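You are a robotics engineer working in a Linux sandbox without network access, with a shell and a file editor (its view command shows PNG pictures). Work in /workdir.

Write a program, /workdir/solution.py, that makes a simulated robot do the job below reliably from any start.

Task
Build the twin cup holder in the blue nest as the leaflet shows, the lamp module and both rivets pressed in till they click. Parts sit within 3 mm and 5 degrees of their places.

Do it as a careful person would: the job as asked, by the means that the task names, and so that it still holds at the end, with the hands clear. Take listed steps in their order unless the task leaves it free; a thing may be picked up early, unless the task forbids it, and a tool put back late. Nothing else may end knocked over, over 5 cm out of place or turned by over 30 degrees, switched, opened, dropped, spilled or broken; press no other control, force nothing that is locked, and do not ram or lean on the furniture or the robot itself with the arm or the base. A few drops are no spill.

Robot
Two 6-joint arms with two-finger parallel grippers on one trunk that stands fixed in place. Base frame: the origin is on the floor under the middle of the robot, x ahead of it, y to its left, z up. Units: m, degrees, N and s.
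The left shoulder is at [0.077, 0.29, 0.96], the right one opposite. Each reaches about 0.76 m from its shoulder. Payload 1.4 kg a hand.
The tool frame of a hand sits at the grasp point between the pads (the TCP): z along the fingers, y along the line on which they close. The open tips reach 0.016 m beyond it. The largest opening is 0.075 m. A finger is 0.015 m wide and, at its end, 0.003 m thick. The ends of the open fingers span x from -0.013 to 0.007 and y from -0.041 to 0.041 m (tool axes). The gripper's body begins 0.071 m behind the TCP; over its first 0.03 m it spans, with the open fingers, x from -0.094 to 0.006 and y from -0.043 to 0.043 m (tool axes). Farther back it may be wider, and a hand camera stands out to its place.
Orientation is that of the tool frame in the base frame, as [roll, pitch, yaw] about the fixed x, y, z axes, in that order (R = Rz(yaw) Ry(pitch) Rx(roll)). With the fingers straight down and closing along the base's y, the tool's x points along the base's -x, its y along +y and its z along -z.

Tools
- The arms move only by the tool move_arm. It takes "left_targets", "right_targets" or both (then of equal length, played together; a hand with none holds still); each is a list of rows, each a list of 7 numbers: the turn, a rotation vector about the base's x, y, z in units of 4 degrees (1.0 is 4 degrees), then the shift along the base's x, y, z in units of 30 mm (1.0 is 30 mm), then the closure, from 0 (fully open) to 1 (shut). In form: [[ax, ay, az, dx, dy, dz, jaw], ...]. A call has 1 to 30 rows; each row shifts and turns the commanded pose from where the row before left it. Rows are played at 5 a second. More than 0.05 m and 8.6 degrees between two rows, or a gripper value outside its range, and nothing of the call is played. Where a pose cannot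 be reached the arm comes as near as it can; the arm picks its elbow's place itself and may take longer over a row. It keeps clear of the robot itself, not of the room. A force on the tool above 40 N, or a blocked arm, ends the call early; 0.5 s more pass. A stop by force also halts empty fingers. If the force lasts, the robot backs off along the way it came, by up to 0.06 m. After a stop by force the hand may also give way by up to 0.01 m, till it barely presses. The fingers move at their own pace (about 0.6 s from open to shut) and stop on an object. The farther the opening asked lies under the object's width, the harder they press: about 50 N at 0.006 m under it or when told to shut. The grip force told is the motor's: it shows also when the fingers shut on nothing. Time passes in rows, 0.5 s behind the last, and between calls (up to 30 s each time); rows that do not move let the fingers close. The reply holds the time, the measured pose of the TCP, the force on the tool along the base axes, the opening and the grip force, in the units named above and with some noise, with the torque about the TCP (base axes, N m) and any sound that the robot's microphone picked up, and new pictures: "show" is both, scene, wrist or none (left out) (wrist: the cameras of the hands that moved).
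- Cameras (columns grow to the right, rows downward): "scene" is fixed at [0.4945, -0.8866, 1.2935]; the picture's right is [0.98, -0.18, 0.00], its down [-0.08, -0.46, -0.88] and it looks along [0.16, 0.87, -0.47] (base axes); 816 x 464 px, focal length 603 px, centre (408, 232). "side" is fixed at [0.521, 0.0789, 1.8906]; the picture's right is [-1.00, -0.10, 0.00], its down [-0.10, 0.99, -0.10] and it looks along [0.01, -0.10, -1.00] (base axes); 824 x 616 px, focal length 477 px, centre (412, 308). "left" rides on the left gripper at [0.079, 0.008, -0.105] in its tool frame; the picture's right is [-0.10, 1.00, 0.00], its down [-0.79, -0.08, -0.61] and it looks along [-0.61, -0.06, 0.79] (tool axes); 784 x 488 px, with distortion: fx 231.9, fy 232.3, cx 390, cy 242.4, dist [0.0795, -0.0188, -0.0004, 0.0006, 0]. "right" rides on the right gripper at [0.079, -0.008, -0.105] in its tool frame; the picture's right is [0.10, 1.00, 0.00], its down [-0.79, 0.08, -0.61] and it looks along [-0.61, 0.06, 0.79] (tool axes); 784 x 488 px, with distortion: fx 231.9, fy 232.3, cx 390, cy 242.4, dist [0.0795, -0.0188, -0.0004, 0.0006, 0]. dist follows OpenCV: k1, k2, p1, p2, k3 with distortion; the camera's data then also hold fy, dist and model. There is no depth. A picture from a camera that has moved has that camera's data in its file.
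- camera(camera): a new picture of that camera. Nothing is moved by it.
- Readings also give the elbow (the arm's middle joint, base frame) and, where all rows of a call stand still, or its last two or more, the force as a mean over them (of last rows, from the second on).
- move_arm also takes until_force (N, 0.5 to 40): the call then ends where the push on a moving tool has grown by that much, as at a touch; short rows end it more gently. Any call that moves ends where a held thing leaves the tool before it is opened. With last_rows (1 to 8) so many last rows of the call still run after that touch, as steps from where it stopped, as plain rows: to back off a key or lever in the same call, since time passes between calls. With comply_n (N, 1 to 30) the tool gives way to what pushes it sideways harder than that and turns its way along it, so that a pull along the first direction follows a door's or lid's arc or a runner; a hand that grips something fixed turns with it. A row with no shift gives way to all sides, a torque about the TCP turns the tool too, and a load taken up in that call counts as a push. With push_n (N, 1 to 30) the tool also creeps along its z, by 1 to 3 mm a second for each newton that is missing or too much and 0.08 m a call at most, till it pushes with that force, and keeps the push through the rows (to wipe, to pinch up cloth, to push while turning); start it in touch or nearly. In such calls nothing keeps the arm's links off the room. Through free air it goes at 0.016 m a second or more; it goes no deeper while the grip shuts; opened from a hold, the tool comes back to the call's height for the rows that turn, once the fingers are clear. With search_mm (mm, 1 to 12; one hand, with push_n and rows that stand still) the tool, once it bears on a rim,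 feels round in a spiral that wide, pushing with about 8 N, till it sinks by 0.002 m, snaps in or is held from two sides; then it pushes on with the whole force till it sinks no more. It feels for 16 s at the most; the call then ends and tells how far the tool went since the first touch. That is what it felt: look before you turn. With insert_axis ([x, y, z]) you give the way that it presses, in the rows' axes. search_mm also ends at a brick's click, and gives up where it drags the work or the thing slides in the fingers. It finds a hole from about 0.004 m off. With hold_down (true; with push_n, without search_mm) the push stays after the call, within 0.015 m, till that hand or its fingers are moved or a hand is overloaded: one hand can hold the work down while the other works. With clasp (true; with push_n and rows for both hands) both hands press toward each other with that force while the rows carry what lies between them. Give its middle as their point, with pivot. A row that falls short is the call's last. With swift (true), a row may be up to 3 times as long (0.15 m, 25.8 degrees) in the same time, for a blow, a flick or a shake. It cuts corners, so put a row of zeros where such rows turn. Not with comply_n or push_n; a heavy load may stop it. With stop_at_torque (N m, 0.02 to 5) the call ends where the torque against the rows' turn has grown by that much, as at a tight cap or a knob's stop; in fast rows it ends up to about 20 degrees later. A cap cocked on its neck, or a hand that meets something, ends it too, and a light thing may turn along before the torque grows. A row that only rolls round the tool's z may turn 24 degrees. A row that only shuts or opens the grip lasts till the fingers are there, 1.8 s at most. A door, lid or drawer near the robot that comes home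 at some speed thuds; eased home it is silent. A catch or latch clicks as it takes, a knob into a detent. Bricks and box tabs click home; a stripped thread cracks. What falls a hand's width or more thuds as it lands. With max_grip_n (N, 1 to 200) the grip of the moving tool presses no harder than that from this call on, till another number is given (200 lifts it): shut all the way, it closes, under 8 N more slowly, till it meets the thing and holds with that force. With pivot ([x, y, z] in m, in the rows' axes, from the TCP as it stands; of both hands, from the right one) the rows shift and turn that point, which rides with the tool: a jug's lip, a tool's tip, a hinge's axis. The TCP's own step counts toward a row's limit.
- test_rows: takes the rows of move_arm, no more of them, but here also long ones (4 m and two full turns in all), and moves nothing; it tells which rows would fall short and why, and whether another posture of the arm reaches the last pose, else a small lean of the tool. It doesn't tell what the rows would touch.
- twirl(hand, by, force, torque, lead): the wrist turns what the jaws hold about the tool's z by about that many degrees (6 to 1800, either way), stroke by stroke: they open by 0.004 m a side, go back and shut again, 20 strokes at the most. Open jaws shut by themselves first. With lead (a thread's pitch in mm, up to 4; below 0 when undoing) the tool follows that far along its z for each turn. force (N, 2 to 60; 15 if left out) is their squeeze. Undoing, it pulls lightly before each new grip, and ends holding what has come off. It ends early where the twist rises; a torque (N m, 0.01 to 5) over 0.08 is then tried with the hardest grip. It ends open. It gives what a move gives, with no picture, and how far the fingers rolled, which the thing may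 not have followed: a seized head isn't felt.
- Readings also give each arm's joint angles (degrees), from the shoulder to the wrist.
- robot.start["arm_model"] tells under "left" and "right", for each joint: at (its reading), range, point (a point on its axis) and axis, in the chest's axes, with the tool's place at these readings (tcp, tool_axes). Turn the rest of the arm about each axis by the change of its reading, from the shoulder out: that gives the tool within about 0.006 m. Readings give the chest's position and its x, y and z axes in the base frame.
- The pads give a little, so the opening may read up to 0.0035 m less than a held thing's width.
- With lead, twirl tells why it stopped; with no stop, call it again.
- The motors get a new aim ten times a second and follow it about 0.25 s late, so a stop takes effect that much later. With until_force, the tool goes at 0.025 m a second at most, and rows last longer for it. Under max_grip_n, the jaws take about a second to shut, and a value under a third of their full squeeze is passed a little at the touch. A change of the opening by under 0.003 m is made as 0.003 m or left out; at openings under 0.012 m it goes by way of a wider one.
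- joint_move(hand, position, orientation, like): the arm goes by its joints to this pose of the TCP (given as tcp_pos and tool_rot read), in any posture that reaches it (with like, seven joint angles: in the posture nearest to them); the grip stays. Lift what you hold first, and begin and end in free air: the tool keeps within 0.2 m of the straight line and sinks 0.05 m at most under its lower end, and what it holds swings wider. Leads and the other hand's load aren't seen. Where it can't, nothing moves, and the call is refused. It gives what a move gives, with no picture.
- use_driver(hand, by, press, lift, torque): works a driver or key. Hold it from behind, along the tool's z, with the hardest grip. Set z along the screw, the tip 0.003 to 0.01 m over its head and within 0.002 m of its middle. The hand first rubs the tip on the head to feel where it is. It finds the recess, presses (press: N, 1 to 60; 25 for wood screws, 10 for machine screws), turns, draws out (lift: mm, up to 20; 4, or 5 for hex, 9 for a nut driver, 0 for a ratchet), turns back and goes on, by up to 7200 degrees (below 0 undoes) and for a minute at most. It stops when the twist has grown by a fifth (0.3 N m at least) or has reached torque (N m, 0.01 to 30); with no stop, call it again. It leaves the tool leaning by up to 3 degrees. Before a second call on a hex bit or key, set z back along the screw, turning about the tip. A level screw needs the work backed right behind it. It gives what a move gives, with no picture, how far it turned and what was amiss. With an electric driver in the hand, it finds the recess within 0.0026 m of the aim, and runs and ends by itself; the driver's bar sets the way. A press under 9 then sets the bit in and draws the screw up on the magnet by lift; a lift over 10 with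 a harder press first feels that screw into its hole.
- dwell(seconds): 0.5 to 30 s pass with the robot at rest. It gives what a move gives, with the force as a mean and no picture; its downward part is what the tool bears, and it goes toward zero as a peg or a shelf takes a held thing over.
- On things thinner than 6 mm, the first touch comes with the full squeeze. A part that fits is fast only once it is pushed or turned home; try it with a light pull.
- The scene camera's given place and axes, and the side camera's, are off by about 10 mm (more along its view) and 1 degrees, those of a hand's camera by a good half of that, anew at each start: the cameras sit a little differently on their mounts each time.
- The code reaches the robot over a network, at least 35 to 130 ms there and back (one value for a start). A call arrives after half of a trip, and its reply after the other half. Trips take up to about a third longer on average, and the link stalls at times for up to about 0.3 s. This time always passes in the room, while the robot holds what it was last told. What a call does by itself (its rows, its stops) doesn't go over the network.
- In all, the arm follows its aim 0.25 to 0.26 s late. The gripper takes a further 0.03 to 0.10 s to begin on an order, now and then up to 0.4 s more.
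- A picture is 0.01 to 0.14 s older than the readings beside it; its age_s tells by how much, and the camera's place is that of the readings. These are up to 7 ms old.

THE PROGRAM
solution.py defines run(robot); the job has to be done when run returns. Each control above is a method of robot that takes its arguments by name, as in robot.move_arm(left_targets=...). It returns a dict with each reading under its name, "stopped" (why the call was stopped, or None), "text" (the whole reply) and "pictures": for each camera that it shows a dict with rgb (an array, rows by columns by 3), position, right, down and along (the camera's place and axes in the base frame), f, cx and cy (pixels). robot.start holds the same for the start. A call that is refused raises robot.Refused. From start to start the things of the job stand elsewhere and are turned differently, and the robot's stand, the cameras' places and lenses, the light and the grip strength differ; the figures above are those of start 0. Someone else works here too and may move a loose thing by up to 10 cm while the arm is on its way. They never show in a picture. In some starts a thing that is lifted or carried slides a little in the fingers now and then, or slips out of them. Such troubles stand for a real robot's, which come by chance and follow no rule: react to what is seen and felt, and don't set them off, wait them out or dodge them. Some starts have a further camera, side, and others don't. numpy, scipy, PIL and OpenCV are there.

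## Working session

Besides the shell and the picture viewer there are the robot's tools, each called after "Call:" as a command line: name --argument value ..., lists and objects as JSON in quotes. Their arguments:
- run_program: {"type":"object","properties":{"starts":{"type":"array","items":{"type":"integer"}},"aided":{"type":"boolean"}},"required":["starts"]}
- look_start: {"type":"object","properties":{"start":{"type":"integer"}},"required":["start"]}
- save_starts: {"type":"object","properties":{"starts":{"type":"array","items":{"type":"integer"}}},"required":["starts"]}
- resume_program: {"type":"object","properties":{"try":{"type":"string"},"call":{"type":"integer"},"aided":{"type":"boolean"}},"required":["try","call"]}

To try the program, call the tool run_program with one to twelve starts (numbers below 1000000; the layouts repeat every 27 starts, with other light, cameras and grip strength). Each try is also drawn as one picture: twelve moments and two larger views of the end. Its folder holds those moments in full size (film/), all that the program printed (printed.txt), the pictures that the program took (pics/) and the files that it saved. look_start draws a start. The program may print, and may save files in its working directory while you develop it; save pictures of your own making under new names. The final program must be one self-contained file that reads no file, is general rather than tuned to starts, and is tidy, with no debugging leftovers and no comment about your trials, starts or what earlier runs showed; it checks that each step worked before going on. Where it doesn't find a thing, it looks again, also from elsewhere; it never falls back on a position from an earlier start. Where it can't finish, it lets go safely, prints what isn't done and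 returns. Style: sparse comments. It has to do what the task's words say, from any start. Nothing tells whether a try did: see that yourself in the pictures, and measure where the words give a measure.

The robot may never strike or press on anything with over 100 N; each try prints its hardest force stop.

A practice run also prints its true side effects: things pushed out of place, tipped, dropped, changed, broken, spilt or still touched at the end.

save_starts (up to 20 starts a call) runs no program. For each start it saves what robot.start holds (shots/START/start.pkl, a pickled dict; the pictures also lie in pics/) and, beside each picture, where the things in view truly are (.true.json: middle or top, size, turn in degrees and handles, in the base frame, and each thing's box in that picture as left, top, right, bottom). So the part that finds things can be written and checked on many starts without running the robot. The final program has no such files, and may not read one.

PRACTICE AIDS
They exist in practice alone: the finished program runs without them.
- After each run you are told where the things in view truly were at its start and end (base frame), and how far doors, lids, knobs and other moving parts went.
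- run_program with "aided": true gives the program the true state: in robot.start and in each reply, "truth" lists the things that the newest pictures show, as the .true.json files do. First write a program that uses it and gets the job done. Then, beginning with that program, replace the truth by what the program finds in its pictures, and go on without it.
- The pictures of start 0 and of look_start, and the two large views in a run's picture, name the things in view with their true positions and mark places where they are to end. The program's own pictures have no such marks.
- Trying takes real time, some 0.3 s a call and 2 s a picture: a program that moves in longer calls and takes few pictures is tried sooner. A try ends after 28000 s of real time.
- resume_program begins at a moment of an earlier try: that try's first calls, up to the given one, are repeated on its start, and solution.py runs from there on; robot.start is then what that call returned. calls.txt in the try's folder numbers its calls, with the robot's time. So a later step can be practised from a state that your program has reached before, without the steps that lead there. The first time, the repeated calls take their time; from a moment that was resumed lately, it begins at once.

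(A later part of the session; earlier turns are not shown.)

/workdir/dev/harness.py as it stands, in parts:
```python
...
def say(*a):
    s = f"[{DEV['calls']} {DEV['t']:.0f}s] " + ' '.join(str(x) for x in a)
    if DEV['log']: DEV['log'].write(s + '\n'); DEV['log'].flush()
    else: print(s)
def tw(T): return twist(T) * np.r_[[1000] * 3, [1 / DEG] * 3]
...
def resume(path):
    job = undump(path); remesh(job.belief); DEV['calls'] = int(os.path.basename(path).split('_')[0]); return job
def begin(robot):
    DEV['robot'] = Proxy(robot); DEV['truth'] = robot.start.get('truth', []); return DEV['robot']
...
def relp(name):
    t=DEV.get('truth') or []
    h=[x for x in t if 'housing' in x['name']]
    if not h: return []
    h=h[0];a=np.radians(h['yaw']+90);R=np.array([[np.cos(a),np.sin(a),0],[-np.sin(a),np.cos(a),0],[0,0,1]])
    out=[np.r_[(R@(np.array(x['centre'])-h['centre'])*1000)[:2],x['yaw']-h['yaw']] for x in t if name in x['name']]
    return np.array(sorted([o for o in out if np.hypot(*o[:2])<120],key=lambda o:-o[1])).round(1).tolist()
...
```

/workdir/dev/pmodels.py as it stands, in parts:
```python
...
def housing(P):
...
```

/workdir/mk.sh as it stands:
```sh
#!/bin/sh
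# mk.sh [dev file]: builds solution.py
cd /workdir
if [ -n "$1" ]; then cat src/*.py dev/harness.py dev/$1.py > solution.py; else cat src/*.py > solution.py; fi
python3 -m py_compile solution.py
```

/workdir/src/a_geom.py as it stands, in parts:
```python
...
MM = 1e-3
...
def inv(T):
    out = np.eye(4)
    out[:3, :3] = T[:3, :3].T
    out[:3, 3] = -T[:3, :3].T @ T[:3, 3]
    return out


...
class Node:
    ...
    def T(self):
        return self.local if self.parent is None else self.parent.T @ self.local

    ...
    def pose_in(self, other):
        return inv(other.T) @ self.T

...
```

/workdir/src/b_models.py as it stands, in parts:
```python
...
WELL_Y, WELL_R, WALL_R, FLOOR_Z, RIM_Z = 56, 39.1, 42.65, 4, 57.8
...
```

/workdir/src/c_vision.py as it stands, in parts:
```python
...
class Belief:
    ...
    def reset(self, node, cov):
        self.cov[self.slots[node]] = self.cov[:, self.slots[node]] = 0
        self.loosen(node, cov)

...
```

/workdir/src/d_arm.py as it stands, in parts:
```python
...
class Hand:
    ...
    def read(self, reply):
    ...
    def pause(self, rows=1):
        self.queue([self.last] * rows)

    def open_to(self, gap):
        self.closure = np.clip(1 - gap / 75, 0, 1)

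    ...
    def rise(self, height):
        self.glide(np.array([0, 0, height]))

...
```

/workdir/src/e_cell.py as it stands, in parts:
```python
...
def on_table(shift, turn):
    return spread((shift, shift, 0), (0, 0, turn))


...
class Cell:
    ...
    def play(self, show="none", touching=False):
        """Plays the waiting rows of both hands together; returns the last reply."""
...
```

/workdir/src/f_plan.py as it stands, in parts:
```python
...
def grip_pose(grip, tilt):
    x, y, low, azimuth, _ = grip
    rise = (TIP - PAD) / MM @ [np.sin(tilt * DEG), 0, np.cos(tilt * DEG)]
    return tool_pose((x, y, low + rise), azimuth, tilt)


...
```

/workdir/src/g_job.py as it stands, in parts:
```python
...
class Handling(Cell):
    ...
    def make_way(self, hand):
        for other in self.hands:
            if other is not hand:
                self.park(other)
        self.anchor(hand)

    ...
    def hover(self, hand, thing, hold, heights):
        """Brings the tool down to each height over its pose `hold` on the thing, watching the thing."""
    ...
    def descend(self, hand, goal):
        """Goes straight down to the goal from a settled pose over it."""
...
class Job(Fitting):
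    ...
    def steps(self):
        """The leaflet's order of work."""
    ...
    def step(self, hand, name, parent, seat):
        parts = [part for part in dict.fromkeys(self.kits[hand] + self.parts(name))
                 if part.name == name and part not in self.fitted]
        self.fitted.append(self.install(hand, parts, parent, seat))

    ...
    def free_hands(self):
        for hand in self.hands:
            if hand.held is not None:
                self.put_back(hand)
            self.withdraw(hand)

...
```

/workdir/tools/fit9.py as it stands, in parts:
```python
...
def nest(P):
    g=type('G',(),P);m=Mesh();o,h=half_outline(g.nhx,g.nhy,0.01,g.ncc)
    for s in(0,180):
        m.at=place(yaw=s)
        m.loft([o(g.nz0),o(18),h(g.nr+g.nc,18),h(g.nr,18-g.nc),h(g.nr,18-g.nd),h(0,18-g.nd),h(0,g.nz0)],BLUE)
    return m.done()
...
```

```bash
cd /workdir && cat > dev/t8.py <<'E'
def run(robot):
    r=begin(robot)
    c=resume('/workdir/runs/037_start12/ck/242_14rivet.pkl')
    for hand in c.hands: hand.read(robot.start)
    c.free_hands()
    rings=[(part, step[3]) for step, part in zip(c.steps(), c.fitted) if part.name == "ring"]
    def pinch(hand,y,width,tilt,x,low=RIM_Z+2):
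        hold=c.housing.local @ grip_pose((x, y, low, 0, width), tilt)
        c.make_way(hand);hand.open_to(width+20)
        for ring,seat in rings:
            ring.local=seat.copy();c.belief.reset(ring,on_table(1.5,0))
        c.hover(hand,c.nest,hold,(45,22))
        say('SEEN',[tw(inv(s)@g.local)[:2].round(1) for g,s in rings],relp('light ring'))
        c.descend(hand,c.nest.T@hold)
        for gap in (width-4,width+20):
            hand.open_to(gap);hand.pause(2);c.play(touching=True)
            if gap<width: g,p=hand.gap,(hand.tool.pose_in(c.nest) - hold)[:3, 3] / MM
        say('TRIAL',y,tilt,x,'gap',round(g,1),p.round(1),relp('light ring'))
        hand.rise(45);c.play(touching=True)
    L,R=c.hands
    for tilt,xs in ((46,(5,2,0,-2)),(31,(3.5,0,-2,-4))):
        for x in xs:
            pinch(L,0,35,46,6)
            pinch(L,106,25,tilt,x)
            pinch(L,-106,25,tilt,x) if tilt>40 else pinch(R,-106,25,tilt,x)
E
./mk.sh t8
```

```text
(no output)
```

Call:
resume_program --try "037_start12" --call 242 --aided true

```text
start 12: the program ran to its end; ended at 969 s after 179 calls; force stops 0; side effects: none; picture: runs/041_start12/film.png
truly, at the start (base frame, m): assembly nest middle [0.692, 0.096, 0.749], turned -82.0 degrees; holder housing middle [0.685, 0.409, 0.798], turned -86.0 degrees; trim plate middle [0.69, -0.215, 0.773], turned -95.0 degrees; well mat middle [0.545, 0.485, 0.774], turned -86.0 degrees; light ring middle [0.553, 0.375, 0.773], turned -86.0 degrees; centring finger middle [0.453, 0.481, 0.774], turned -86.0 degrees; centring finger middle [0.457, 0.427, 0.774], turned -86.0 degrees; centring finger middle [0.461, 0.372, 0.774], turned -86.0 degrees; well mat middle [0.565, -0.116, 0.774], turned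 -95.0 degrees; light ring middle [0.555, -0.227, 0.773], turned -95.0 degrees; centring finger middle [0.473, -0.105, 0.774], turned -95.0 degrees; centring finger middle [0.468, -0.16, 0.774], turned -95.0 degrees; centring finger middle [0.463, -0.215, 0.774], turned -95.0 degrees; push rivet middle [0.56, 0.289, 0.758], turned -86.0 degrees; push rivet middle [0.547, -0.313, 0.758], turned -95.0 degrees; lamp module middle [0.464, -0.28, 0.761], turned -95.0 degrees
truly, at the end (base frame, m): assembly nest middle [0.477, 0.099, 0.749], turned -89.0 degrees; holder housing middle [0.476, 0.1, 0.784], turned -88.0 degrees; trim plate middle [0.476, 0.1, 0.82], turned -88.0 degrees; well mat middle [0.474, 0.156, 0.764], turned -90.0 degrees; light ring middle [0.472, 0.157, 0.81], turned -93.0 degrees; centring finger middle [0.512, 0.135, 0.794], turned -118.0 degrees; centring finger middle [0.473, 0.198, 0.794], turned 2.0 degrees; light ring middle [0.479, 0.044, 0.81], turned 4.0 degrees; centring finger middle [0.515, 0.066, 0.794], turned -58.0 degrees; centring finger middle [0.48, 0.001, 0.794], turned -178.0 degrees; push rivet middle [0.514, 0.101, 0.821], turned -118.0 degrees; push rivet middle [0.438, 0.098, 0.821], turned -43.0 degrees; holder parts board middle [0.597, -0.207, 0.754], turned -95.0 degrees; holder parts board middle [0.591, 0.402, 0.754], turned -86.0 degrees
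```

```bash
cd /workdir; grep "SEEN\|TRIAL\|STOP" runs/041_start12/log.txt | sed 's/array//g; s/  */ /g; s/^\[[0-9 s]*\] //' | cut -c1-150
```

```text
SEEN [([-1.8, -0.6]), ([1., 1.])] [[1.0, 56.0, 0.0], [1.0, -55.0, 91.0]]
TRIAL 0 46 6 gap 35.2 [-0.8 -0.7 -0.6] [[-0.0, 55.0, 1.0], [0.0, -55.0, 91.0]]
SEEN [([ 1.3, -1.1]), ([0.7, 0.8])] [[-0.0, 55.0, 1.0], [0.0, -55.0, 91.0]]
TRIAL 106 46 5 gap 24.9 [ 0.4 -0.3 0.7] [[0.9, 55.0, 0.0], [-0.9, -55.0, 90.0]]
SEEN [([ 0.6, -0.1]), ([0.2, 1.7])] [[0.9, 55.0, 0.0], [-0.9, -55.0, 90.0]]
TRIAL -106 46 5 gap 24.5 [-0.5 -0.2 -0.8] [[0.9, 55.0, 0.0], [-0.0, -58.0, 90.0]]
SEEN [([-1.1, -0.8]), ([ 0.2, -1.8])] [[0.9, 55.0, 0.0], [-0.0, -58.0, 90.0]]
TRIAL 0 46 6 gap 35.2 [-1.1 0.1 -0. ] [[0.9, 54.0, 1.0], [1.1, -54.0, 91.0]]
SEEN [([ 1. , -1.3]), ([0.3, 0.9])] [[0.9, 54.0, 1.0], [1.1, -54.0, 91.0]]
TRIAL 106 46 2 gap 24.7 [ 1. 0.5 -0.5] [[2.0, 55.0, 0.0], [1.0, -55.0, 91.0]]
SEEN [([ 1.1, -0.4]), ([1.2, 1.7])] [[2.0, 55.0, 0.0], [1.0, -55.0, 91.0]]
TRIAL -106 46 2 gap 25.1 [ 0.8 -0.6 -1.9] [[1.0, 56.0, 0.0], [1.0, -57.1, 90.0]]
SEEN [([-0.6, -0.4]), ([-0.5, -0.4])] [[1.0, 56.0, 0.0], [1.0, -57.1, 90.0]]
TRIAL 0 46 6 gap 35.5 [ 0.3 0.4 -1.9] [[0.9, 54.0, 0.0], [1.1, -55.1, 90.0]]
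SEEN [([ 1.1, -1.3]), ([0.6, 1. ])] [[0.9, 54.0, 0.0], [1.1, -55.1, 90.0]]
TRIAL 106 46 0 gap 25.5 [-0.1 0. 0.1] [[-0.0, 56.0, 0.0], [0.0, -55.0, 91.0]]
SEEN [([1.2, 0.3]), ([1. , 1.4])] [[-0.0, 56.0, 0.0], [0.0, -55.0, 91.0]]
TRIAL -106 46 0 gap 26.0 [-0.1 0.3 -0.8] [[-0.0, 56.0, 0.0], [0.1, -55.0, 91.0]]
SEEN [([0.8, 0.5]), ([1.1, 1.5])] [[-0.0, 56.0, 0.0], [0.1, -55.0, 91.0]]
TRIAL 0 46 6 gap 35.2 [-1.3 0.7 -1. ] [[1.0, 56.0, 0.0], [0.1, -54.0, 91.0]]
SEEN [([ 0.6, -0.6]), ([0.8, 0.6])] [[1.0, 56.0, 0.0], [0.1, -54.0, 91.0]]
TRIAL 106 46 -2 gap 25.6 [ 2.3 -0.1 -0.3] [[1.0, 55.0, 0.0], [0.0, -55.0, 90.0]]
SEEN [([ 0.7, -0.2]), ([0.5, 0.7])] [[1.0, 55.0, 0.0], [0.0, -55.0, 90.0]]
TRIAL -106 46 -2 gap 26.0 [ 1.2 0.1 -0. ] [[-0.0, 56.0, 0.0], [-0.9, -55.0, 90.0]]
SEEN [([0.3, 0.1]), ([0.4, 1.1])] [[-0.0, 56.0, 0.0], [-0.9, -55.0, 90.0]]
TRIAL 0 46 6 gap 35.3 [-0.4 0.4 -0.9] [[-0.1, 53.0, -1.0], [-0.9, -55.0, 90.0]]
SEEN [([ 0.6, -3.1]), ([-0. , 1.1])] [[-0.1, 53.0, -1.0], [-0.9, -55.0, 90.0]]
TRIAL 106 31 3.5 gap 24.1 [-0.6 0.5 -0.8] [[1.0, 57.0, 0.0], [-0.9, -55.0, 90.0]]
SEEN [([1.4, 2.1]), ([-0.4, 1.5])] [[1.0, 57.0, 0.0], [-0.9, -55.0, 90.0]]
TRIAL -106 31 3.5 gap 24.3 [-0.2 1.2 -1.1] [[1.0, 57.0, 1.0], [1.0, -57.0, 90.0]]
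SEEN [([-2.2, -1. ]), ([-1.2, -0.3])] [[1.0, 57.0, 1.0], [1.0, -57.0, 90.0]]
TRIAL 0 46 6 gap 35.2 [-1.3 0.3 -0.8] [[1.0, 55.0, 0.0], [2.0, -55.0, 90.0]]
SEEN [([ 1.4, -0.6]), ([0.9, 1.2])] [[1.0, 55.0, 0.0], [2.0, -55.0, 90.0]]
TRIAL 106 31 0 gap 24.1 [ 0.1 0.4 -0.5] [[1.0, 56.0, 0.0], [1.0, -56.0, 90.0]]
SEEN [([ 1. , -0.2]), ([0.8, 0.9])] [[1.0, 56.0, 0.0], [1.0, -56.0, 90.0]]
TRIAL -106 31 0 gap 24.1 [1.1 0.5 1.5] [[2.0, 56.0, -1.0], [1.0, -57.1, 90.0]]
SEEN [([-1.5, -0.4]), ([ 0.3, -1.2])] [[2.0, 56.0, -1.0], [1.0, -57.1, 90.0]]
TRIAL 0 46 6 gap 35.2 [-0.8 -0.4 -0.7] [[0.9, 55.0, -1.0], [0.1, -55.0, 90.0]]
SEEN [([ 2.1, -0.8]), ([0.7, 1. ])] [[0.9, 55.0, -1.0], [0.1, -55.0, 90.0]]
TRIAL 106 31 -2 gap 24.9 [ 1.2 1.4 -1.4] [[1.0, 56.0, -1.0], [1.0, -56.0, 91.0]]
SEEN [([0.8, 0.2]), ([1.4, 0.9])] [[1.0, 56.0, -1.0], [1.0, -56.0, 91.0]]
TRIAL -106 31 -2 gap 25.1 [1.4 0.3 0.1] [[1.0, 56.0, -1.0], [1.1, -55.1, 90.0]]
SEEN [([-1.1, -0.7]), ([-0.2, 1. ])] [[1.0, 56.0, -1.0], [1.1, -55.1, 90.0]]
TRIAL 0 46 6 gap 35.2 [-0.3 0.3 -0.8] [[-0.1, 54.0, -1.0], [1.1, -55.1, 92.0]]
SEEN [([ 0.8, -2.1]), ([0.6, 1.3])] [[-0.1, 54.0, -1.0], [1.1, -55.1, 92.0]]
TRIAL 106 31 -4 gap 26.0 [-0.4 1.1 -1.9] [[-3.0, 57.1, -4.0], [1.0, -55.0, 92.0]]
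SEEN [([-1.3, 0.4]), ([1.7, 0.5])] [[-3.0, 57.1, -4.0], [1.0, -55.0, 92.0]]
TRIAL -106 31 -4 gap 24.9 [ 2.8 -0. -0.7] [[-2.0, 57.1, -5.0], [1.0, -56.1, 92.0]]
```

```bash
cd /workdir && ls && wc -l src/* && cat mk.sh go.sh goall.sh
```

```text
__pycache__
dev
go.sh
goall.sh
mk.sh
old
pics
runs
shots
solution.py
src
start0
tools
v
  154 src/a_geom.py
  139 src/b_models.py
  316 src/c_vision.py
  220 src/d_arm.py
  221 src/e_cell.py
  108 src/f_plan.py
  533 src/g_job.py
 1691 total
#!/bin/sh
# mk.sh [dev file]: builds solution.py
cd /workdir
if [ -n "$1" ]; then cat src/*.py dev/harness.py dev/$1.py > solution.py; else cat src/*.py > solution.py; fi
python3 -m py_compile solution.py
#!/bin/sh
# go.sh RUN CALL UPTO : builds the dev solution that resumes from that run's checkpoint (RUN '-' = from the start)
cd /workdir
./mk.sh ${4:-t4}
if [ "$1" = "-" ]; then echo "FROM=None;UPTO=$3" >> solution.py; else f=$(ls /workdir/runs/$1*/ck/$(printf %03d $2)_*); echo "FROM='$f';UPTO=$3" >> solution.py; echo $f; fi
#!/bin/sh
# goall.sh RUNS TAG : dev solution resuming from whichever matching checkpoint fits robot.start
cd /workdir; ./mk.sh t4; echo "FROM='/workdir/runs/$1/ck/*$2.pkl';UPTO=16" >> solution.py
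```

```bash
cd /workdir && cat src/g_job.py
```

```text
def level(T, height):
    return place(*T[:2, 3] / MM, height / MM, yaw_of(T))


def towards(T, goal, shift, turn):
    """The pose that lies at most so many millimetres and degrees from T on the way to the goal."""
    way, angle = (goal[:3, 3] - T[:3, 3]) / MM, yaw_of(inv(T) @ goal)
    way *= min(1, shift / max(norm(way), 1e-6))
    return place(*way) @ T @ place(yaw=np.clip(angle, -turn, turn))


def astray(part, T):
    """How far (mm) the part's corners lie sideways from where they would be at the pose T."""
    return norm((apply(part.T, part.mesh.V) - apply(T, part.mesh.V))[:, :2]).max() / MM


def height_over(part, T):
    return (inv(T) @ part.T)[2, 3] / MM


def nearest_turn(part, T):
    """The pose T, turned by the part's symmetry to match the part best."""
    return min((T @ turn for turn in KINDS[part.name].turns), key=lambda to: abs(yaw_of(inv(to) @ part.T)))


def sits_at(part, T):
    off, slack = inv(nearest_turn(part, T)) @ part.T, KINDS[part.name].slack
    turned = part.name == "mat" and abs(yaw_of(off)) > 4
    return norm(off[:2, 3]) < 2 * slack * MM and off[2, 3] < slack * MM and lean_of(off) < 2 * slack and not turned


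def stands_in(part, T):
    """Whether the part has entered its seat, home or not."""
    return astray(part, nearest_turn(part, T)) < 6 and height_over(part, T) < KINDS[part.name].caught


class Handling(Cell):
    """Finding, taking and letting go."""

    def park(self, hand):
        goal = tool_pose((330, hand.side * 380, 980), 0, 10)
        if norm((goal - hand.tool.T)[:3, 3]) > 40 * MM:
            hand.travel(goal)

    def make_way(self, hand):
        for other in self.hands:
            if other is not hand:
                self.park(other)
        self.anchor(hand)

    def withdraw(self, hand):
        """Takes the hand straight up from whatever it was doing."""
        hand.lead = SENSE * LAG
        if hand.held is None and hand.closure > 0.99:
            hand.open_to(hand.gap + 8)
            hand.pause(2)
        hand.rise(max(15, (CLEAR_Z + hand.hang() - hand.tool.T[2, 3]) / MM))
        self.play(touching=True)

    def overlook(self, hand, T, k):
        """A picture of a place from the k-th viewpoint."""
        x, y, _ = T[:3, 3] / MM
        back, aside, up = ((30, 0, 930), (80, 70, 950), (90, -60, 990), (0, 40, 990))[k]
        point = np.array([np.clip(x - back, 290, 470), hand.side * max(hand.side * y + aside, 20), up])
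        views = [tool_pose(point - [shy, 0, 0], np.arctan2(y - point[1], 250) / DEG, tilt)
                 for shy in (0, 30, 60) for tilt in (12, 22, 32)]
        self.make_way(hand)
        if hand.held is None:
            hand.open_to(75)
        hand.travel(views[np.minimum(hand.room(views), 15).argmax()])
        hand.pause(2)
        return self.picture(hand)

    def seek_nest(self, hand):
        for k in range(4):
            view = self.overlook(hand, self.nest.T, k)
            self.fit_scene(hand, view, [body for tray in self.trays.values() for body in self.around(tray)])
            if self.find_nest(view):
                say('nest at', tw(self.nest.T))
                return
        raise GiveUp("the nest was not found again")

    def seek(self, hand, part, seat):
        """Looks for a part in its seat, at its last known place and wherever near it may have come to rest."""
        part.hang_on(min([self.nest, *self.trays.values()],
                         key=lambda base: norm(apply(base.T, base.mesh.V.mean(0)) - part.T[:3, 3])))
        last, others = part.T, [body for body in self.scenery() if body is not part]
        turn = (30, 6) if len(KINDS[part.name].turns) <= 2 else (0, 1)
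        trials = Relief(others).resting(part.mesh, level(last, TABLE_Z) @ grid(x=(120, 4), y=(120, 4), yaw=turn))
        for k in range(4):
            part.local = place(z=-500)
            try:
                view = self.overlook(hand, last, k)
                self.fit_scene(hand, view, others)
            finally:
                part.local = inv(part.parent.T) @ last
            state, guesses = self.belief.state(), [inv(part.parent.T) @ nearest_turn(part, seat), part.local]
            guesses += self.belief.sweep(view, [part], part, inv(part.T) @ trials, 3, 5)
            count, share = self.belief.likeliest(view, part, guesses, spread((5, 5, 3), (3, 3, 6)), WIDE).agreement(part)
            say('NOTE seek', part.name, count, share, tw(inv(last) @ part.T), 'ERR', err(part, self.nest))
            if share > 0.5 and not self.mistaken(part):
                return
            self.belief.restore(state)
        raise GiveUp(f"a {part.name} was not found again")

    def hover(self, hand, thing, hold, heights):
        """Brings the tool down to each height over its pose `hold` on the thing, watching the thing."""
        hand.travel(raised(thing.T @ hold, heights[0] + 22))
        for height in heights + heights[-1:] * 3:
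            hand.settle(raised(thing.T @ hold, height))
            outline = self.look(hand, thing)
            if outline.agreement(thing)[1] < 0.5 and thing is not self.nest:
                outline = self.belief.likeliest(outline.view, thing, [thing.local], spread((3, 3, 1), (1, 1, 3)))
            count, share = outline.agreement(*self.around(thing))
            if share < 0.35 and count > 10 or self.mistaken(thing):
                raise Lost(thing)
            miss = norm((hand.tool.T - raised(thing.T @ hold, heights[-1]))[:3, 3]) / MM
            say('fetch miss', miss, hand.lead)
            if miss < 2:
                return
        if miss > 6:
            raise Blocked()

    def descend(self, hand, goal):
        """Goes straight down to the goal from a settled pose over it."""
        hand.plunge(goal)
        self.play(touching=True)
        say('at part', tw(inv(goal) @ hand.tool.T))
        for _ in range(2):
            if (hand.tool.T - goal)[2, 3] > 2.5 * MM:
                hand.top_up(goal)
                self.play(touching=True)
                say('topped', tw(inv(goal) @ hand.tool.T))
        if (hand.tool.T - goal)[2, 3] > 4.5 * MM:
            raise Blocked()

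    def fetch(self, hand, part, grip, tilt):
        """Lowers the open fingers round a part and grips it."""
        hold, over = grip_pose(grip, tilt), part.mesh.V[:, 2].max() / MM - grip[2] + 4
        self.make_way(hand)
        hand.open_to(grip[4] + KINDS[part.name].play)
        self.hover(hand, part, hold, (over + 32, over))
        self.descend(hand, part.T @ hold)
        hand.open_to(0)
        hand.pause(2)
        self.play(touching=True)
        say('gap', hand.gap)
        if abs(hand.gap + 0.7 - grip[4]) > min(3, grip[4] / 2):
            raise Lost(part)
        hand.grip.local, ideal = pose(PAD), inv(hold @ pose(PAD))
        off = twist(part.pose_in(hand.grip) @ inv(ideal)) * [1, 0, 1, 0, 1, 0]
        hand.take(part, pose(off[:3], off[3:]) @ ideal)
        self.belief.reset(part, spread(0, 0))
        self.belief.reset(hand.grip, spread((1, 0.5, 1), (0.7, 2, 0.7)))

    def let_go(self, hand, parent, play=7):
        part = hand.release(parent)
        self.belief.reset(part, spread(1.5, 2))
        hand.bear(hand.q, np.zeros(3))
        hand.pause()
        hand.open_to(hand.gap + play + 1 + 2 * (part.name in ("mat", "plate")))
        hand.pause(2)
        self.play(touching=True)
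        hand.rise(45)


class Fitting(Handling):
    """Putting parts into their seats."""

    def shake(self, hand, goal):
        """Bears lightly down on the held part while circling, so that it finds its way in."""
        q = hand.solve([goal], hand.q)[0][0]
        hand.bear(q, np.array([0, 0, -4]))
        for angle in np.arange(12) * 60 * DEG:
            hand.bear(q, np.array([1.2 * np.cos(angle), 1.2 * np.sin(angle), -4]), 1)
        hand.bear(q, np.array([0, 0, -3]), 1)
        self.play(touching=True)

    def lower(self, hand, parent, seat, nudge):
        """Lines the held part up over its seat and puts it in; tells whether it went in."""
        part, kind = hand.held, KINDS[hand.held.name]

        def over(height):
            return raised(parent.T @ seat @ nudge, height) @ hand.tool.pose_in(part)

        hand.settle(over(kind.entry + 32))
        self.look(hand, parent)
        for k in range(7):
            hand.settle(over(kind.entry + 5))
            self.look(hand, parent)
            say('place miss', astray(part, parent.T @ seat @ nudge).round(2), tw(inv(parent.T @ seat) @ part.T), hand.lead, 'grip', tw(inv(pose(PAD)) @ hand.grip.local), 'ERR', err(part, parent))
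            if astray(part, parent.T @ seat @ nudge) < 0.9 + 0.15 * k:
                break
        if astray(part, parent.T @ seat @ nudge) > 4:
            return False
        hand.plunge(over(-1))
        self.play(touching=True)
        say('plunged', tw(inv(parent.T @ seat) @ part.T))
        if height_over(part, parent.T @ seat) > 1.5 and part.name not in ("ring", "plate"):
            self.shake(hand, over(height_over(part, parent.T @ seat) - 2))
            say('shaken', tw(inv(parent.T @ seat) @ part.T))
        self.look(hand, parent)
        say('seen', tw(inv(parent.T @ seat) @ part.T), 'ERR', err(part, parent))
        return stands_in(part, parent.T @ seat)

    def insert(self, hand, parent, seat):
        """Carries the held part to a seat and tries it there, a little aside if need be; tells whether it went in."""
        hand.rise(30)
        hand.travel(raised(parent.T @ seat, KINDS[hand.held.name].entry + 54) @ hand.tool.pose_in(hand.held))
        for x, y in ((0, 0), (0, 0), (-1.3, 0), (1.3, 0), (0, 1.3), (0, -1.3)):
            if self.lower(hand, parent, seat, place(x, y)):
                return True
            hand.rise(25)
        return False

    def put_back(self, hand):
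        """Sets the held part down where it was taken from."""
        part, (parent, local) = hand.held, hand.picked_at
        say('NOTE put back', part.name)
        try:
            placed = self.insert(hand, parent, local)
        except (Lost, Blocked):
            if hand.held is None:
                raise
            placed = False
        if not placed:
            over = raised(parent.T @ local, KINDS[part.name].entry + 5) @ hand.tool.pose_in(part)
            hand.travel(raised(over, 22))
            hand.settle(over)
            self.play(touching=True)
            hand.plunge(parent.T @ local @ hand.tool.pose_in(part))
            self.play(touching=True)
        self.let_go(hand, parent)

    def press(self, hand, goal, forces):
        """Presses straight down, harder and harder, till there is a click."""
        q, clicks = hand.solve([goal], hand.q)[0][0], self.clicks
        for force in forces:
            hand.bear(q, np.array([0, 0, -force]))
            stopped = self.play(touching=True)["stopped"]
            say('press', force, hand.force, hand.last - hand.q, tw(inv(goal) @ hand.tool.T))
            if stopped or self.clicks > clicks:
                break
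        hand.bear(hand.q, np.array([0, 0, -1]))
        self.play(touching=True)

    def tamp(self, hand, part, seat):
        """Presses a part that stands in its hole home with the shut fingertips."""
        top = part.mesh.V[:, 2].max() / MM
        holds = [inv(part.T) @ pose(part.T[:3, 3]) @ grip_pose((2, 0, top, 0, 0), tilt) for tilt in TILTS]
        hold = holds[np.minimum(hand.room([part.T @ hold for hold in holds]), 10).argmax()]
        say('NOTE tamp', part.name)
        self.make_way(hand)
        hand.open_to(0)
        self.hover(hand, part, hold, (20, 4))
        hand.plunge(part.T @ hold)
        self.press(hand, nearest_turn(part, seat) @ hold, FORCES if part.name in SNAPPING else FORCES[:2])
        self.belief.reset(part, spread(1.5, 2))
        hand.rise(45)

    def inspect(self, hand, part, seat):
        """Sees where a part that was let go has come to rest."""
        outline = self.look(hand, part.parent)
        if outline.agreement(part)[1] < 0.6 or not sits_at(part, seat):
            guesses = [inv(part.parent.T) @ nearest_turn(part, seat), part.local]
            outline = self.belief.likeliest(outline.view, part, guesses, spread(1, 1.5))
        count, share = outline.agreement(part)
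        say('RESULT', part.name, tw(inv(seat) @ part.T), count, share)
        if share < 0.35 and count > 15:
            raise Lost(part)

    def deliver(self, hand, parent, seat, clicks):
        """Takes the held part to its seat and leaves it there, or else where it came from."""
        part = hand.held
        if not self.insert(hand, parent, seat):
            self.put_back(hand)
            return
        if part.name in SNAPPING and self.clicks == clicks:
            self.press(hand, parent.T @ seat @ hand.tool.pose_in(part), FORCES)
            self.look(hand, parent)
        self.let_go(hand, parent)
        self.inspect(hand, part, parent.T @ seat)

    def choose(self, owner, parts, seat):
        """The hand and part that suit a seat best, with the grip, the tilt and the turns at both ends."""
        relief, options = Relief(self.scenery()), []
        for hand in sorted(self.hands, key=lambda hand: hand is not owner):
            for part in parts:
                if not options or min(option[0] for option in options) > 8:
                    options.append((*choose_grip(hand, part, seat, relief), hand, part))
        cost, *choice = min(options, key=lambda option: option[0])
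        say('INSTALL', parts[0].name, choice[4].name, cost, choice[0], choice[1], yaw_of(choice[2]), yaw_of(choice[3]))
        if cost > 50:
            raise GiveUp(f"a {parts[0].name} lies where it cannot be taken")
        return choice

    def install(self, hand, parts, parent, seat):
        """Fits one of these like parts, going on till it is seen in its seat or has clicked; returns it."""
        name, part, clicks, trouble, tamps = parts[0].name, None, self.clicks, None, 0
        for _ in range(24):
            try:
                if trouble is not None:
                    self.recover(hand, trouble, part, parent.T @ seat)
                    trouble = None
                if hand.held is not None:
                    self.deliver(hand, parent, seat, clicks)
                elif part and (self.clicks > clicks if name in SNAPPING else sits_at(part, parent.T @ seat)):
                    part.hang_on(parent)
                    return part
                elif part and name in TAMPED and stands_in(part, parent.T @ seat):
                    if tamps == 3:
                        break
                    tamps += 1
                    hand = min(self.hands, key=lambda hand: norm((hand.links[0] - part.T)[:2, 3]))
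                    self.tamp(hand, part, parent.T @ seat)
                    self.inspect(hand, part, parent.T @ seat)
                else:
                    grip, tilt, turn, twirl, hand, part = self.choose(hand, [part] if part else parts, parent.T @ seat)
                    part.local, seat = part.local @ turn, seat @ twirl
                    self.fetch(hand, part, grip, tilt)
            except (Lost, Blocked) as error:
                say(why())
                trouble = trouble if isinstance(trouble, Lost) and isinstance(error, Blocked) else error
        raise GiveUp(f"a {name} could not be fitted")

    def recover(self, hand, trouble, part, seat):
        """Gets the hands clear and looks for whatever went missing."""
        for each in self.hands if isinstance(trouble, Blocked) else [hand]:
            self.withdraw(each)
        if isinstance(trouble, Blocked):
            self.anchor(hand)
        elif trouble.thing is part:
            self.seek(hand, part, seat)
        else:
            self.seek_nest(hand)


class Job(Fitting):
    def __init__(self, robot):
        super().__init__(robot)
        self.housing, self.home, self.fitted = self.parts("housing")[0], None, []

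    def drag(self, hand, goal):
        """Slides the gripped nest along the table."""
        hold, force = hand.tool.pose_in(self.nest), 11
        heading = unit((goal - self.nest.T)[:3, 3])
        for _ in range(20):
            here = level(self.nest.T, TABLE_Z)
            way = (goal - here)[:3, 3]
            say('slide', tw(here), force, hand.last - hand.q, tw(inv(here @ hold) @ hand.tool.T), hand.force)
            if way @ heading < 8 * MM:
                break
            target = towards(here, goal, 35, abs(yaw_of(inv(here) @ goal)) * 45 * MM / norm(way)) @ hold
            hand.bear(hand.solve([target], hand.q)[0][0], force * (unit(way) + [0, 0, 0.55]), 5)
            if self.play(touching=True)["stopped"]:
                break
            force = np.clip(force + 0.1 * (target - hand.tool.T)[:3, 3] @ unit(way) / MM, 5, 20)

    def shove(self, hand, hold, goal):
        """Slides the nest with fingertips that straddle its edge, steering it by where along the edge they push."""
        stride, push = 0, 9
        for _ in range(40):
            start, (x, y, _) = self.nest.T, (goal - self.nest.T)[:3, 3] / MM
            if x < 4:
                return
            course = np.clip(np.arctan2(y, max(x, 70)) / DEG, -8, 8)
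            aside = (hand.tool.pose_in(self.nest) - hold)[1, 3] / MM
            aside += np.clip(np.clip(4 * (yaw_of(start) - course), -35, 35) - aside, -12, 12)
            target = start @ place(min(stride, x), aside) @ hold
            hand.bear(hand.solve([target], hand.q)[0][0], push * start[:3, 0] + [0, 0, -6.5], 4)
            stopped = self.play(touching=True)["stopped"]
            short = (target - hand.tool.T)[:3, 3] / MM @ start[:3, :3]
            gained = max(min(stride, x) - short[0], 0)
            self.nest.local = start @ place(gained)
            say('haul', np.array([x, y, yaw_of(start), course, aside, stride, push]).round(1), short.round(1), extra())
            if stopped or abs(short[2]) > 7 or push == 24 and gained < 1:
                return
            if gained > 3:
                self.belief.reset(self.nest, on_table(3, 2))
                self.look(hand, self.nest)
            stride = min(2 * gained + 3, 15)
            push = np.clip(push + min(0.3 * (short[0] - 2), 1.5) + (gained < 2), 2, 24)

    def draw_nest(self):
        """Draws the nest to the table's front, where the hands can work on it from above."""
        corners = [apply(self.trays[h].T, np.array([TRAY_FRONT, -h.side * TRAY_SIDE, 0]) * MM) for h in self.hands]
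        x, y, _ = np.mean(corners, 0) / MM
        goal = place(max(440, x + 25), y, TABLE_Z / MM)
        for _ in range(8):
            off = inv(goal) @ self.nest.T
            if off[0, 3] < 20 * MM and abs(off[1, 3]) < 30 * MM and abs(yaw_of(off)) < 8:
                break
            relief = Relief(self.scenery())
            options = [(*choose_grip(hand, self.nest, goal, relief)[:3], hand) for hand in self.hands]
            cost, grip, tilt, hand = min(options, key=lambda option: option[0])
            say('nest', hand.name, cost, grip, tilt, tw(goal))
            if cost > 50:
                break
            try:
                self.fetch(hand, self.nest, grip, tilt)
                if self.home is None:
                    self.home = level(self.nest.T, TABLE_Z)
                # As it slides, the nest turns square to the jaws.
                self.nest.local = self.nest.local @ place(yaw=grip[3])
                self.drag(hand, goal)
                self.let_go(hand, None, 18)
            except (Lost, Blocked):
                say(why())
                self.withdraw(hand)
            self.seek_nest(hand)
        if self.nest.T[0, 3] > goal[0, 3] + 60 * MM:
            raise GiveUp("the nest could not be brought within reach")

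    def return_nest(self):
        """Pushes the nest back to where it was taken from, one finger on its top and the other on its front face."""
        if self.home is None:
            return
        goal = place(-26) @ self.home
        holds = {hand: tool_pose((1 - NEST_X, 0, NEST_TOP + 0.5), 0, 54) @ place(yaw=90 * hand.side)
                 for hand in self.hands}
        for _ in range(5):
            if (goal - self.nest.T)[0, 3] < 10 * MM:
                break
            hand = max(holds, key=lambda hand: hand.room([self.nest.T @ holds[hand], goal @ holds[hand]]).min())
            try:
                self.make_way(hand)
                hand.open_to(13)
                self.hover(hand, self.nest, holds[hand] @ place(z=-20), (105, 45, 0))
                hand.glide((self.nest.T @ holds[hand] @ place(z=-3) - hand.tool.T)[:3, 3] / MM)
                self.play(touching=True)
                say('contact', hand.name, (inv(self.nest.T) @ hand.tool.T - holds[hand])[:3, 3] / MM, hand.force)
                self.shove(hand, holds[hand], goal)
            except (Lost, Blocked):
                say(why())
            hand.bear(hand.solve([hand.tool.T @ place(z=-35)], hand.q)[0][0], np.zeros(3), 4)
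            self.play(touching=True)
            self.withdraw(hand)
            self.seek_nest(hand)
        say('HOME', tw(self.home), tw(self.nest.T))
        if norm((self.home - self.nest.T)[:2, 3]) > 48 * MM:
            raise GiveUp("the nest is not back in its place")

    def centre(self, ring, seat):
        """Pinches the plate's end, so that the finger in the hole draws the ring under it into line."""
        side = np.sign(seat[1, 3])
        holds = [self.housing.local @ grip_pose((tilt / 9, side * 106, RIM_Z + 2, 0, 25), tilt) for tilt in TILTS]
        rooms = np.array([hand.room([raised(self.nest.T @ hold, 75) for hold in holds]) for hand in self.hands])
        k, n = divmod(np.minimum(rooms.T, 12).argmax(), 2)
        hand, hold = self.hands[n], holds[k]
        self.make_way(hand)
        hand.open_to(46)
        for attempt in range(4):
            self.belief.reset(ring, on_table(2, 0))
            self.hover(hand, self.nest, hold, (52, 22))
            say('CENTRE', hand.name, 180 - lean_of(hand.tool.T), tw(inv(seat) @ ring.local)[:3], extra())
            off = (inv(seat) @ ring.local)[:2, 3] / MM
            centred = norm(off) < 3 and side * off[1] > -1.2 - 0.4 * attempt
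            if centred or attempt == 3:
                hand.rise(30)
                return centred
            self.descend(hand, self.nest.T @ hold)
            for gap in (21, 46):
                hand.open_to(gap)
                hand.pause(2)
                self.play(touching=True)
                say('pinch', hand.gap, (hand.tool.pose_in(self.nest) - hold)[:3, 3] / MM, extra())
            hand.rise(45)
            self.play(touching=True)

    def centre_rings(self):
        """Undoes the creep of the rings that comes of sliding the nest."""
        if len(self.fitted) < len(self.steps()):
            return
        rings = [(part, step[3]) for step, part in zip(self.steps(), self.fitted) if part.name == "ring"]
        for _ in range(2):
            try:
                rings = [ring for ring in rings if not self.centre(*ring)]
                break
            except (Lost, Blocked):
                say(why())
                self.free_hands()
                self.seek_nest(self.hands[0])
        if rings:
            raise GiveUp("a ring may lie off centre")

    def steps(self):
        """The leaflet's order of work."""
        left, right = self.hands
        steps = [(left, "housing", self.nest, place(z=RECESS_Z))]
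        for name in ("mat", "finger", "lamp", "ring", "plate", "rivet"):
            for hand in [right] if name in ("lamp", "plate") else self.hands:
                steps += [(hand, name, self.housing, seat) for seat in seats(hand.side)[name]]
        return steps

    def step(self, hand, name, parent, seat):
        parts = [part for part in dict.fromkeys(self.kits[hand] + self.parts(name))
                 if part.name == name and part not in self.fitted]
        self.fitted.append(self.install(hand, parts, parent, seat))

    def build(self):
        self.survey()
        self.draw_nest()
        for step in self.steps():
            self.step(*step)

    def free_hands(self):
        for hand in self.hands:
            if hand.held is not None:
                self.put_back(hand)
            self.withdraw(hand)

    def stand_clear(self):
        for hand in self.hands:
            self.park(hand)
        self.play(touching=True)


def run(robot):
    job, troubles = Job(robot), []
    for stage in (job.build, job.free_hands, job.return_nest, job.centre_rings, job.stand_clear):
        try:
            stage()
        except (GiveUp, Lost, Blocked, robot.Refused) as trouble:
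            say('GIVEUP', repr(trouble))
            troubles.append(str(trouble))
            for hand in job.hands:
                hand.resync()
    missing = [name for _, name, _, _ in job.steps()[len(job.fitted):]]
    if missing:
        troubles.append("not fitted: " + ", ".join(missing))
    print("Not done: " + "; ".join(troubles) if troubles else "The cup holder is built.")
```

```bash
cd /workdir && cat src/f_plan.py
```

```text
class Kind:
    """How a sort of part is held and how it goes in; lengths in millimetres."""

    def __init__(self, grips, play, entry, caught, turns=1, slack=2):
        self.grips, self.play, self.entry, self.caught, self.slack = grips, play, entry, caught, slack
        self.turns = [place(yaw=360 * k / turns) for k in range(turns)]


# A grip is x, y, the height of the lowest fingertip corner, the azimuth and the width, in the part's frame.
# Then come the extra opening, the heights over the seat at which a part enters and is surely in, its symmetry,
# and how far off a seated part may seem in a picture.
KINDS = {
    "nest": Kind([(-5, y, RECESS_Z + 1, a, 25.5) for y in (0, -112, 112) for a in (0, -6, 6, -12, 12)], 24, 9, 0),
    "housing": Kind([(0, 0, 38, 0, 37)], 16, NEST_TOP - RECESS_Z, 5, 2),
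    "mat": Kind([(22.5, 0, 9, 0, 14)], 15, RIM_Z - FLOOR_Z, 4),
    "finger": Kind([(0, 0, 36, 0, 20), (0, 0, 36, 180, 20), (0, 0, 36, 90, 10), (0, 0, 36, -90, 10)], 14,
                   RIM_Z - POCKET_Z, 27, slack=4),
    "lamp": Kind([(0, 0, 1.5, 0, 17.6), (0, 0, 1.5, 90, 27.7)], 12, 12, 9.7, 2),
    "ring": Kind([(0, 40.8, 1, 0, 3.7), (0, -40.8, 1, 0, 3.7)], 14, 10, 4, 24),
    "plate": Kind([(0, 0, -1.5, 0, 33), (0, 0, 0.5, 0, 33)], 18, 5, 4.2, 2),
    "rivet": Kind([(0, 0, 2, 0, 16)], 12, 18, 10, 24),
}
SNAPPING, TAMPED = ("lamp", "rivet"), ("lamp", "rivet", "finger")
FORCES = (7, 13, 18, 22, 26, 30, 34)
TILTS = np.r_[10:53:3, 54]
TIP = np.array([6.4, 0, 16]) * MM


def grip_pose(grip, tilt):
    x, y, low, azimuth, _ = grip
    rise = (TIP - PAD) / MM @ [np.sin(tilt * DEG), 0, np.cos(tilt * DEG)]
    return tool_pose((x, y, low + rise), azimuth, tilt)


class Relief:
    """Height map of the table and all on it, to keep the hand clear."""
    CORNER, SIZE = np.array([150, -700]), (1400, 750)

    def __init__(self, bodies):
        faces = np.vstack([apply(b.T, b.mesh.V)[b.mesh.F[b.mesh.N @ b.T[2, :3] > 0.1]] for b in bodies]) / MM
        height = np.full(self.SIZE, TABLE_Z / MM, np.float32)
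        for face in faces[np.argsort(faces[:, :, 2].max(1))]:
            cv2.fillConvexPoly(height, np.round(face[:, :2] - self.CORNER).astype(np.int32), face[:, 2].max())
        self.maps = {m: cv2.dilate(height, np.ones((2 * m - 1, 2 * m - 1))) for m in (1, 3, 6)}
        rings = jaw_mesh(1).V[4:-4].reshape(-1, 4, 3)
        self.jaw = np.vstack([rings[:-1] * t + rings[1:] * (1 - t) for t in (0, 0.25, 0.5, 0.75)]).reshape(-1, 3)
        body = [(x, y * s, z) for x in (-94, -45, 6) for y, z in ((0, -71), (43, -71), (66, -101)) for s in (-1, 1)]
        body += [(79 + 18 * np.cos(a), y, -105 + 18 * np.sin(a)) for a in np.arange(8) * np.pi / 4
                 for y in range(-28, 29, 8)]
        self.body = np.array(body) * MM

    def depths(self, poses, points, margin):
        """How far (mm) each point lies under the relief at each pose."""
        X = (points @ poses[:, :3, :3].transpose(0, 2, 1) + poses[:, None, :3, 3]) / MM
        cell = np.clip(np.round(X[..., :2] - self.CORNER).astype(int), 0, np.array(self.SIZE[::-1]) - 1)
        return self.maps[margin][cell[..., 1], cell[..., 0]] - X[..., 2]

    def depth(self, poses, points, margin):
        return self.depths(poses, points, margin).max(1)

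    def resting(self, mesh, poses):
        """The level poses, each sunk and tilted till the shape rests lowest on the relief."""
        feet = mesh.V[np.abs(mesh.V[:, 2]) < 0.1 * MM]
        feet = feet[::len(feet) // 90 + 1]
        depths = np.vstack([self.depths(some, feet, 3) for some in np.array_split(poses, 20)]).astype(np.float32)
        leans = grid(roll=(12, 3), pitch=(20, 4))
        lifts = np.array([(depths - np.float32(feet @ lean[2, :3] / MM)).max(1) for lean in leans])
        poses = poses @ leans[(lifts + 0.02 * np.array([[lean_of(lean)] for lean in leans])).argmin(0)]
        poses[:, 2, 3] += lifts.min(0) * MM
        return poses

    def crowding(self, tools, gap):
        """A cost for each tool pose: none in the clear, over 50 where the hand would touch something."""
        jaws = np.vstack([(self.jaw + [0, gap / 2 * MM, 0]) * [1, s, 1] for s in (-1, 1)])
        return (50 * (self.depth(tools, jaws, 1) > 0.3) + 2 * (self.depth(tools, jaws, 3) > 0.3)
                + 50 * (self.depth(tools, self.body, 3) > -2) + 3 * (self.depth(tools, self.body, 6) > -7))


def awkwardness(hand, tools, rise, relief, gap):
    """Cost of working at each tool pose, and up to `rise` above it."""
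    room = np.minimum(hand.room(tools), hand.room(raised(tools, rise)))
    return np.maximum(0, 16 - room) ** 2 / 30 + 50 * (room < 1) + relief.crowding(tools, gap)


def choose_grip(hand, part, seat, relief):
    """The cheapest way for a hand to take a part to its seat: cost, grip, tilt, and the turns at both ends."""
    kind, options = KINDS[part.name], []
    for grip in kind.grips:
        cost, turns = TILTS / 8 + abs((grip[3] + 45) % 90 - 45) / 6 + 6 * (abs(grip[1]) > 100), []
        for T, rise, gap in ((part.T, 50, grip[4] + kind.play), (seat, kind.entry + 30, grip[4] + 6)):
            tools = np.array([T @ turn @ grip_pose(grip, tilt) for tilt in TILTS for turn in kind.turns])
            costs = awkwardness(hand, tools, rise, relief, gap).reshape(len(TILTS), -1)
            cost = cost + costs.min(1)
            turns.append(costs.argmin(1))
        k = cost.argmin()
        options.append((cost[k], grip, TILTS[k], kind.turns[turns[0][k]], kind.turns[turns[1][k]]))
    return min(options, key=lambda option: option[0])


def seats(side):
    """Where the parts of one side belong on the housing; a mat is turned against the way it will creep."""
    well = place(y=side * WELL_Y)
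    return {"mat": [well @ place(z=FLOOR_Z, yaw=-1.5 * side)], "ring": [raised(well, RIM_Z)],
            "finger": [well @ place(yaw=side * angle) @ place(POCKET_R, 0, POCKET_Z) for angle in POCKET_ANGLES],
            "lamp": [place(z=RIM_Z)], "plate": [place(z=POST_Z)],
            "rivet": [place(side * BOSS_X, 0, POST_Z + PLATE_THICK)]}
```

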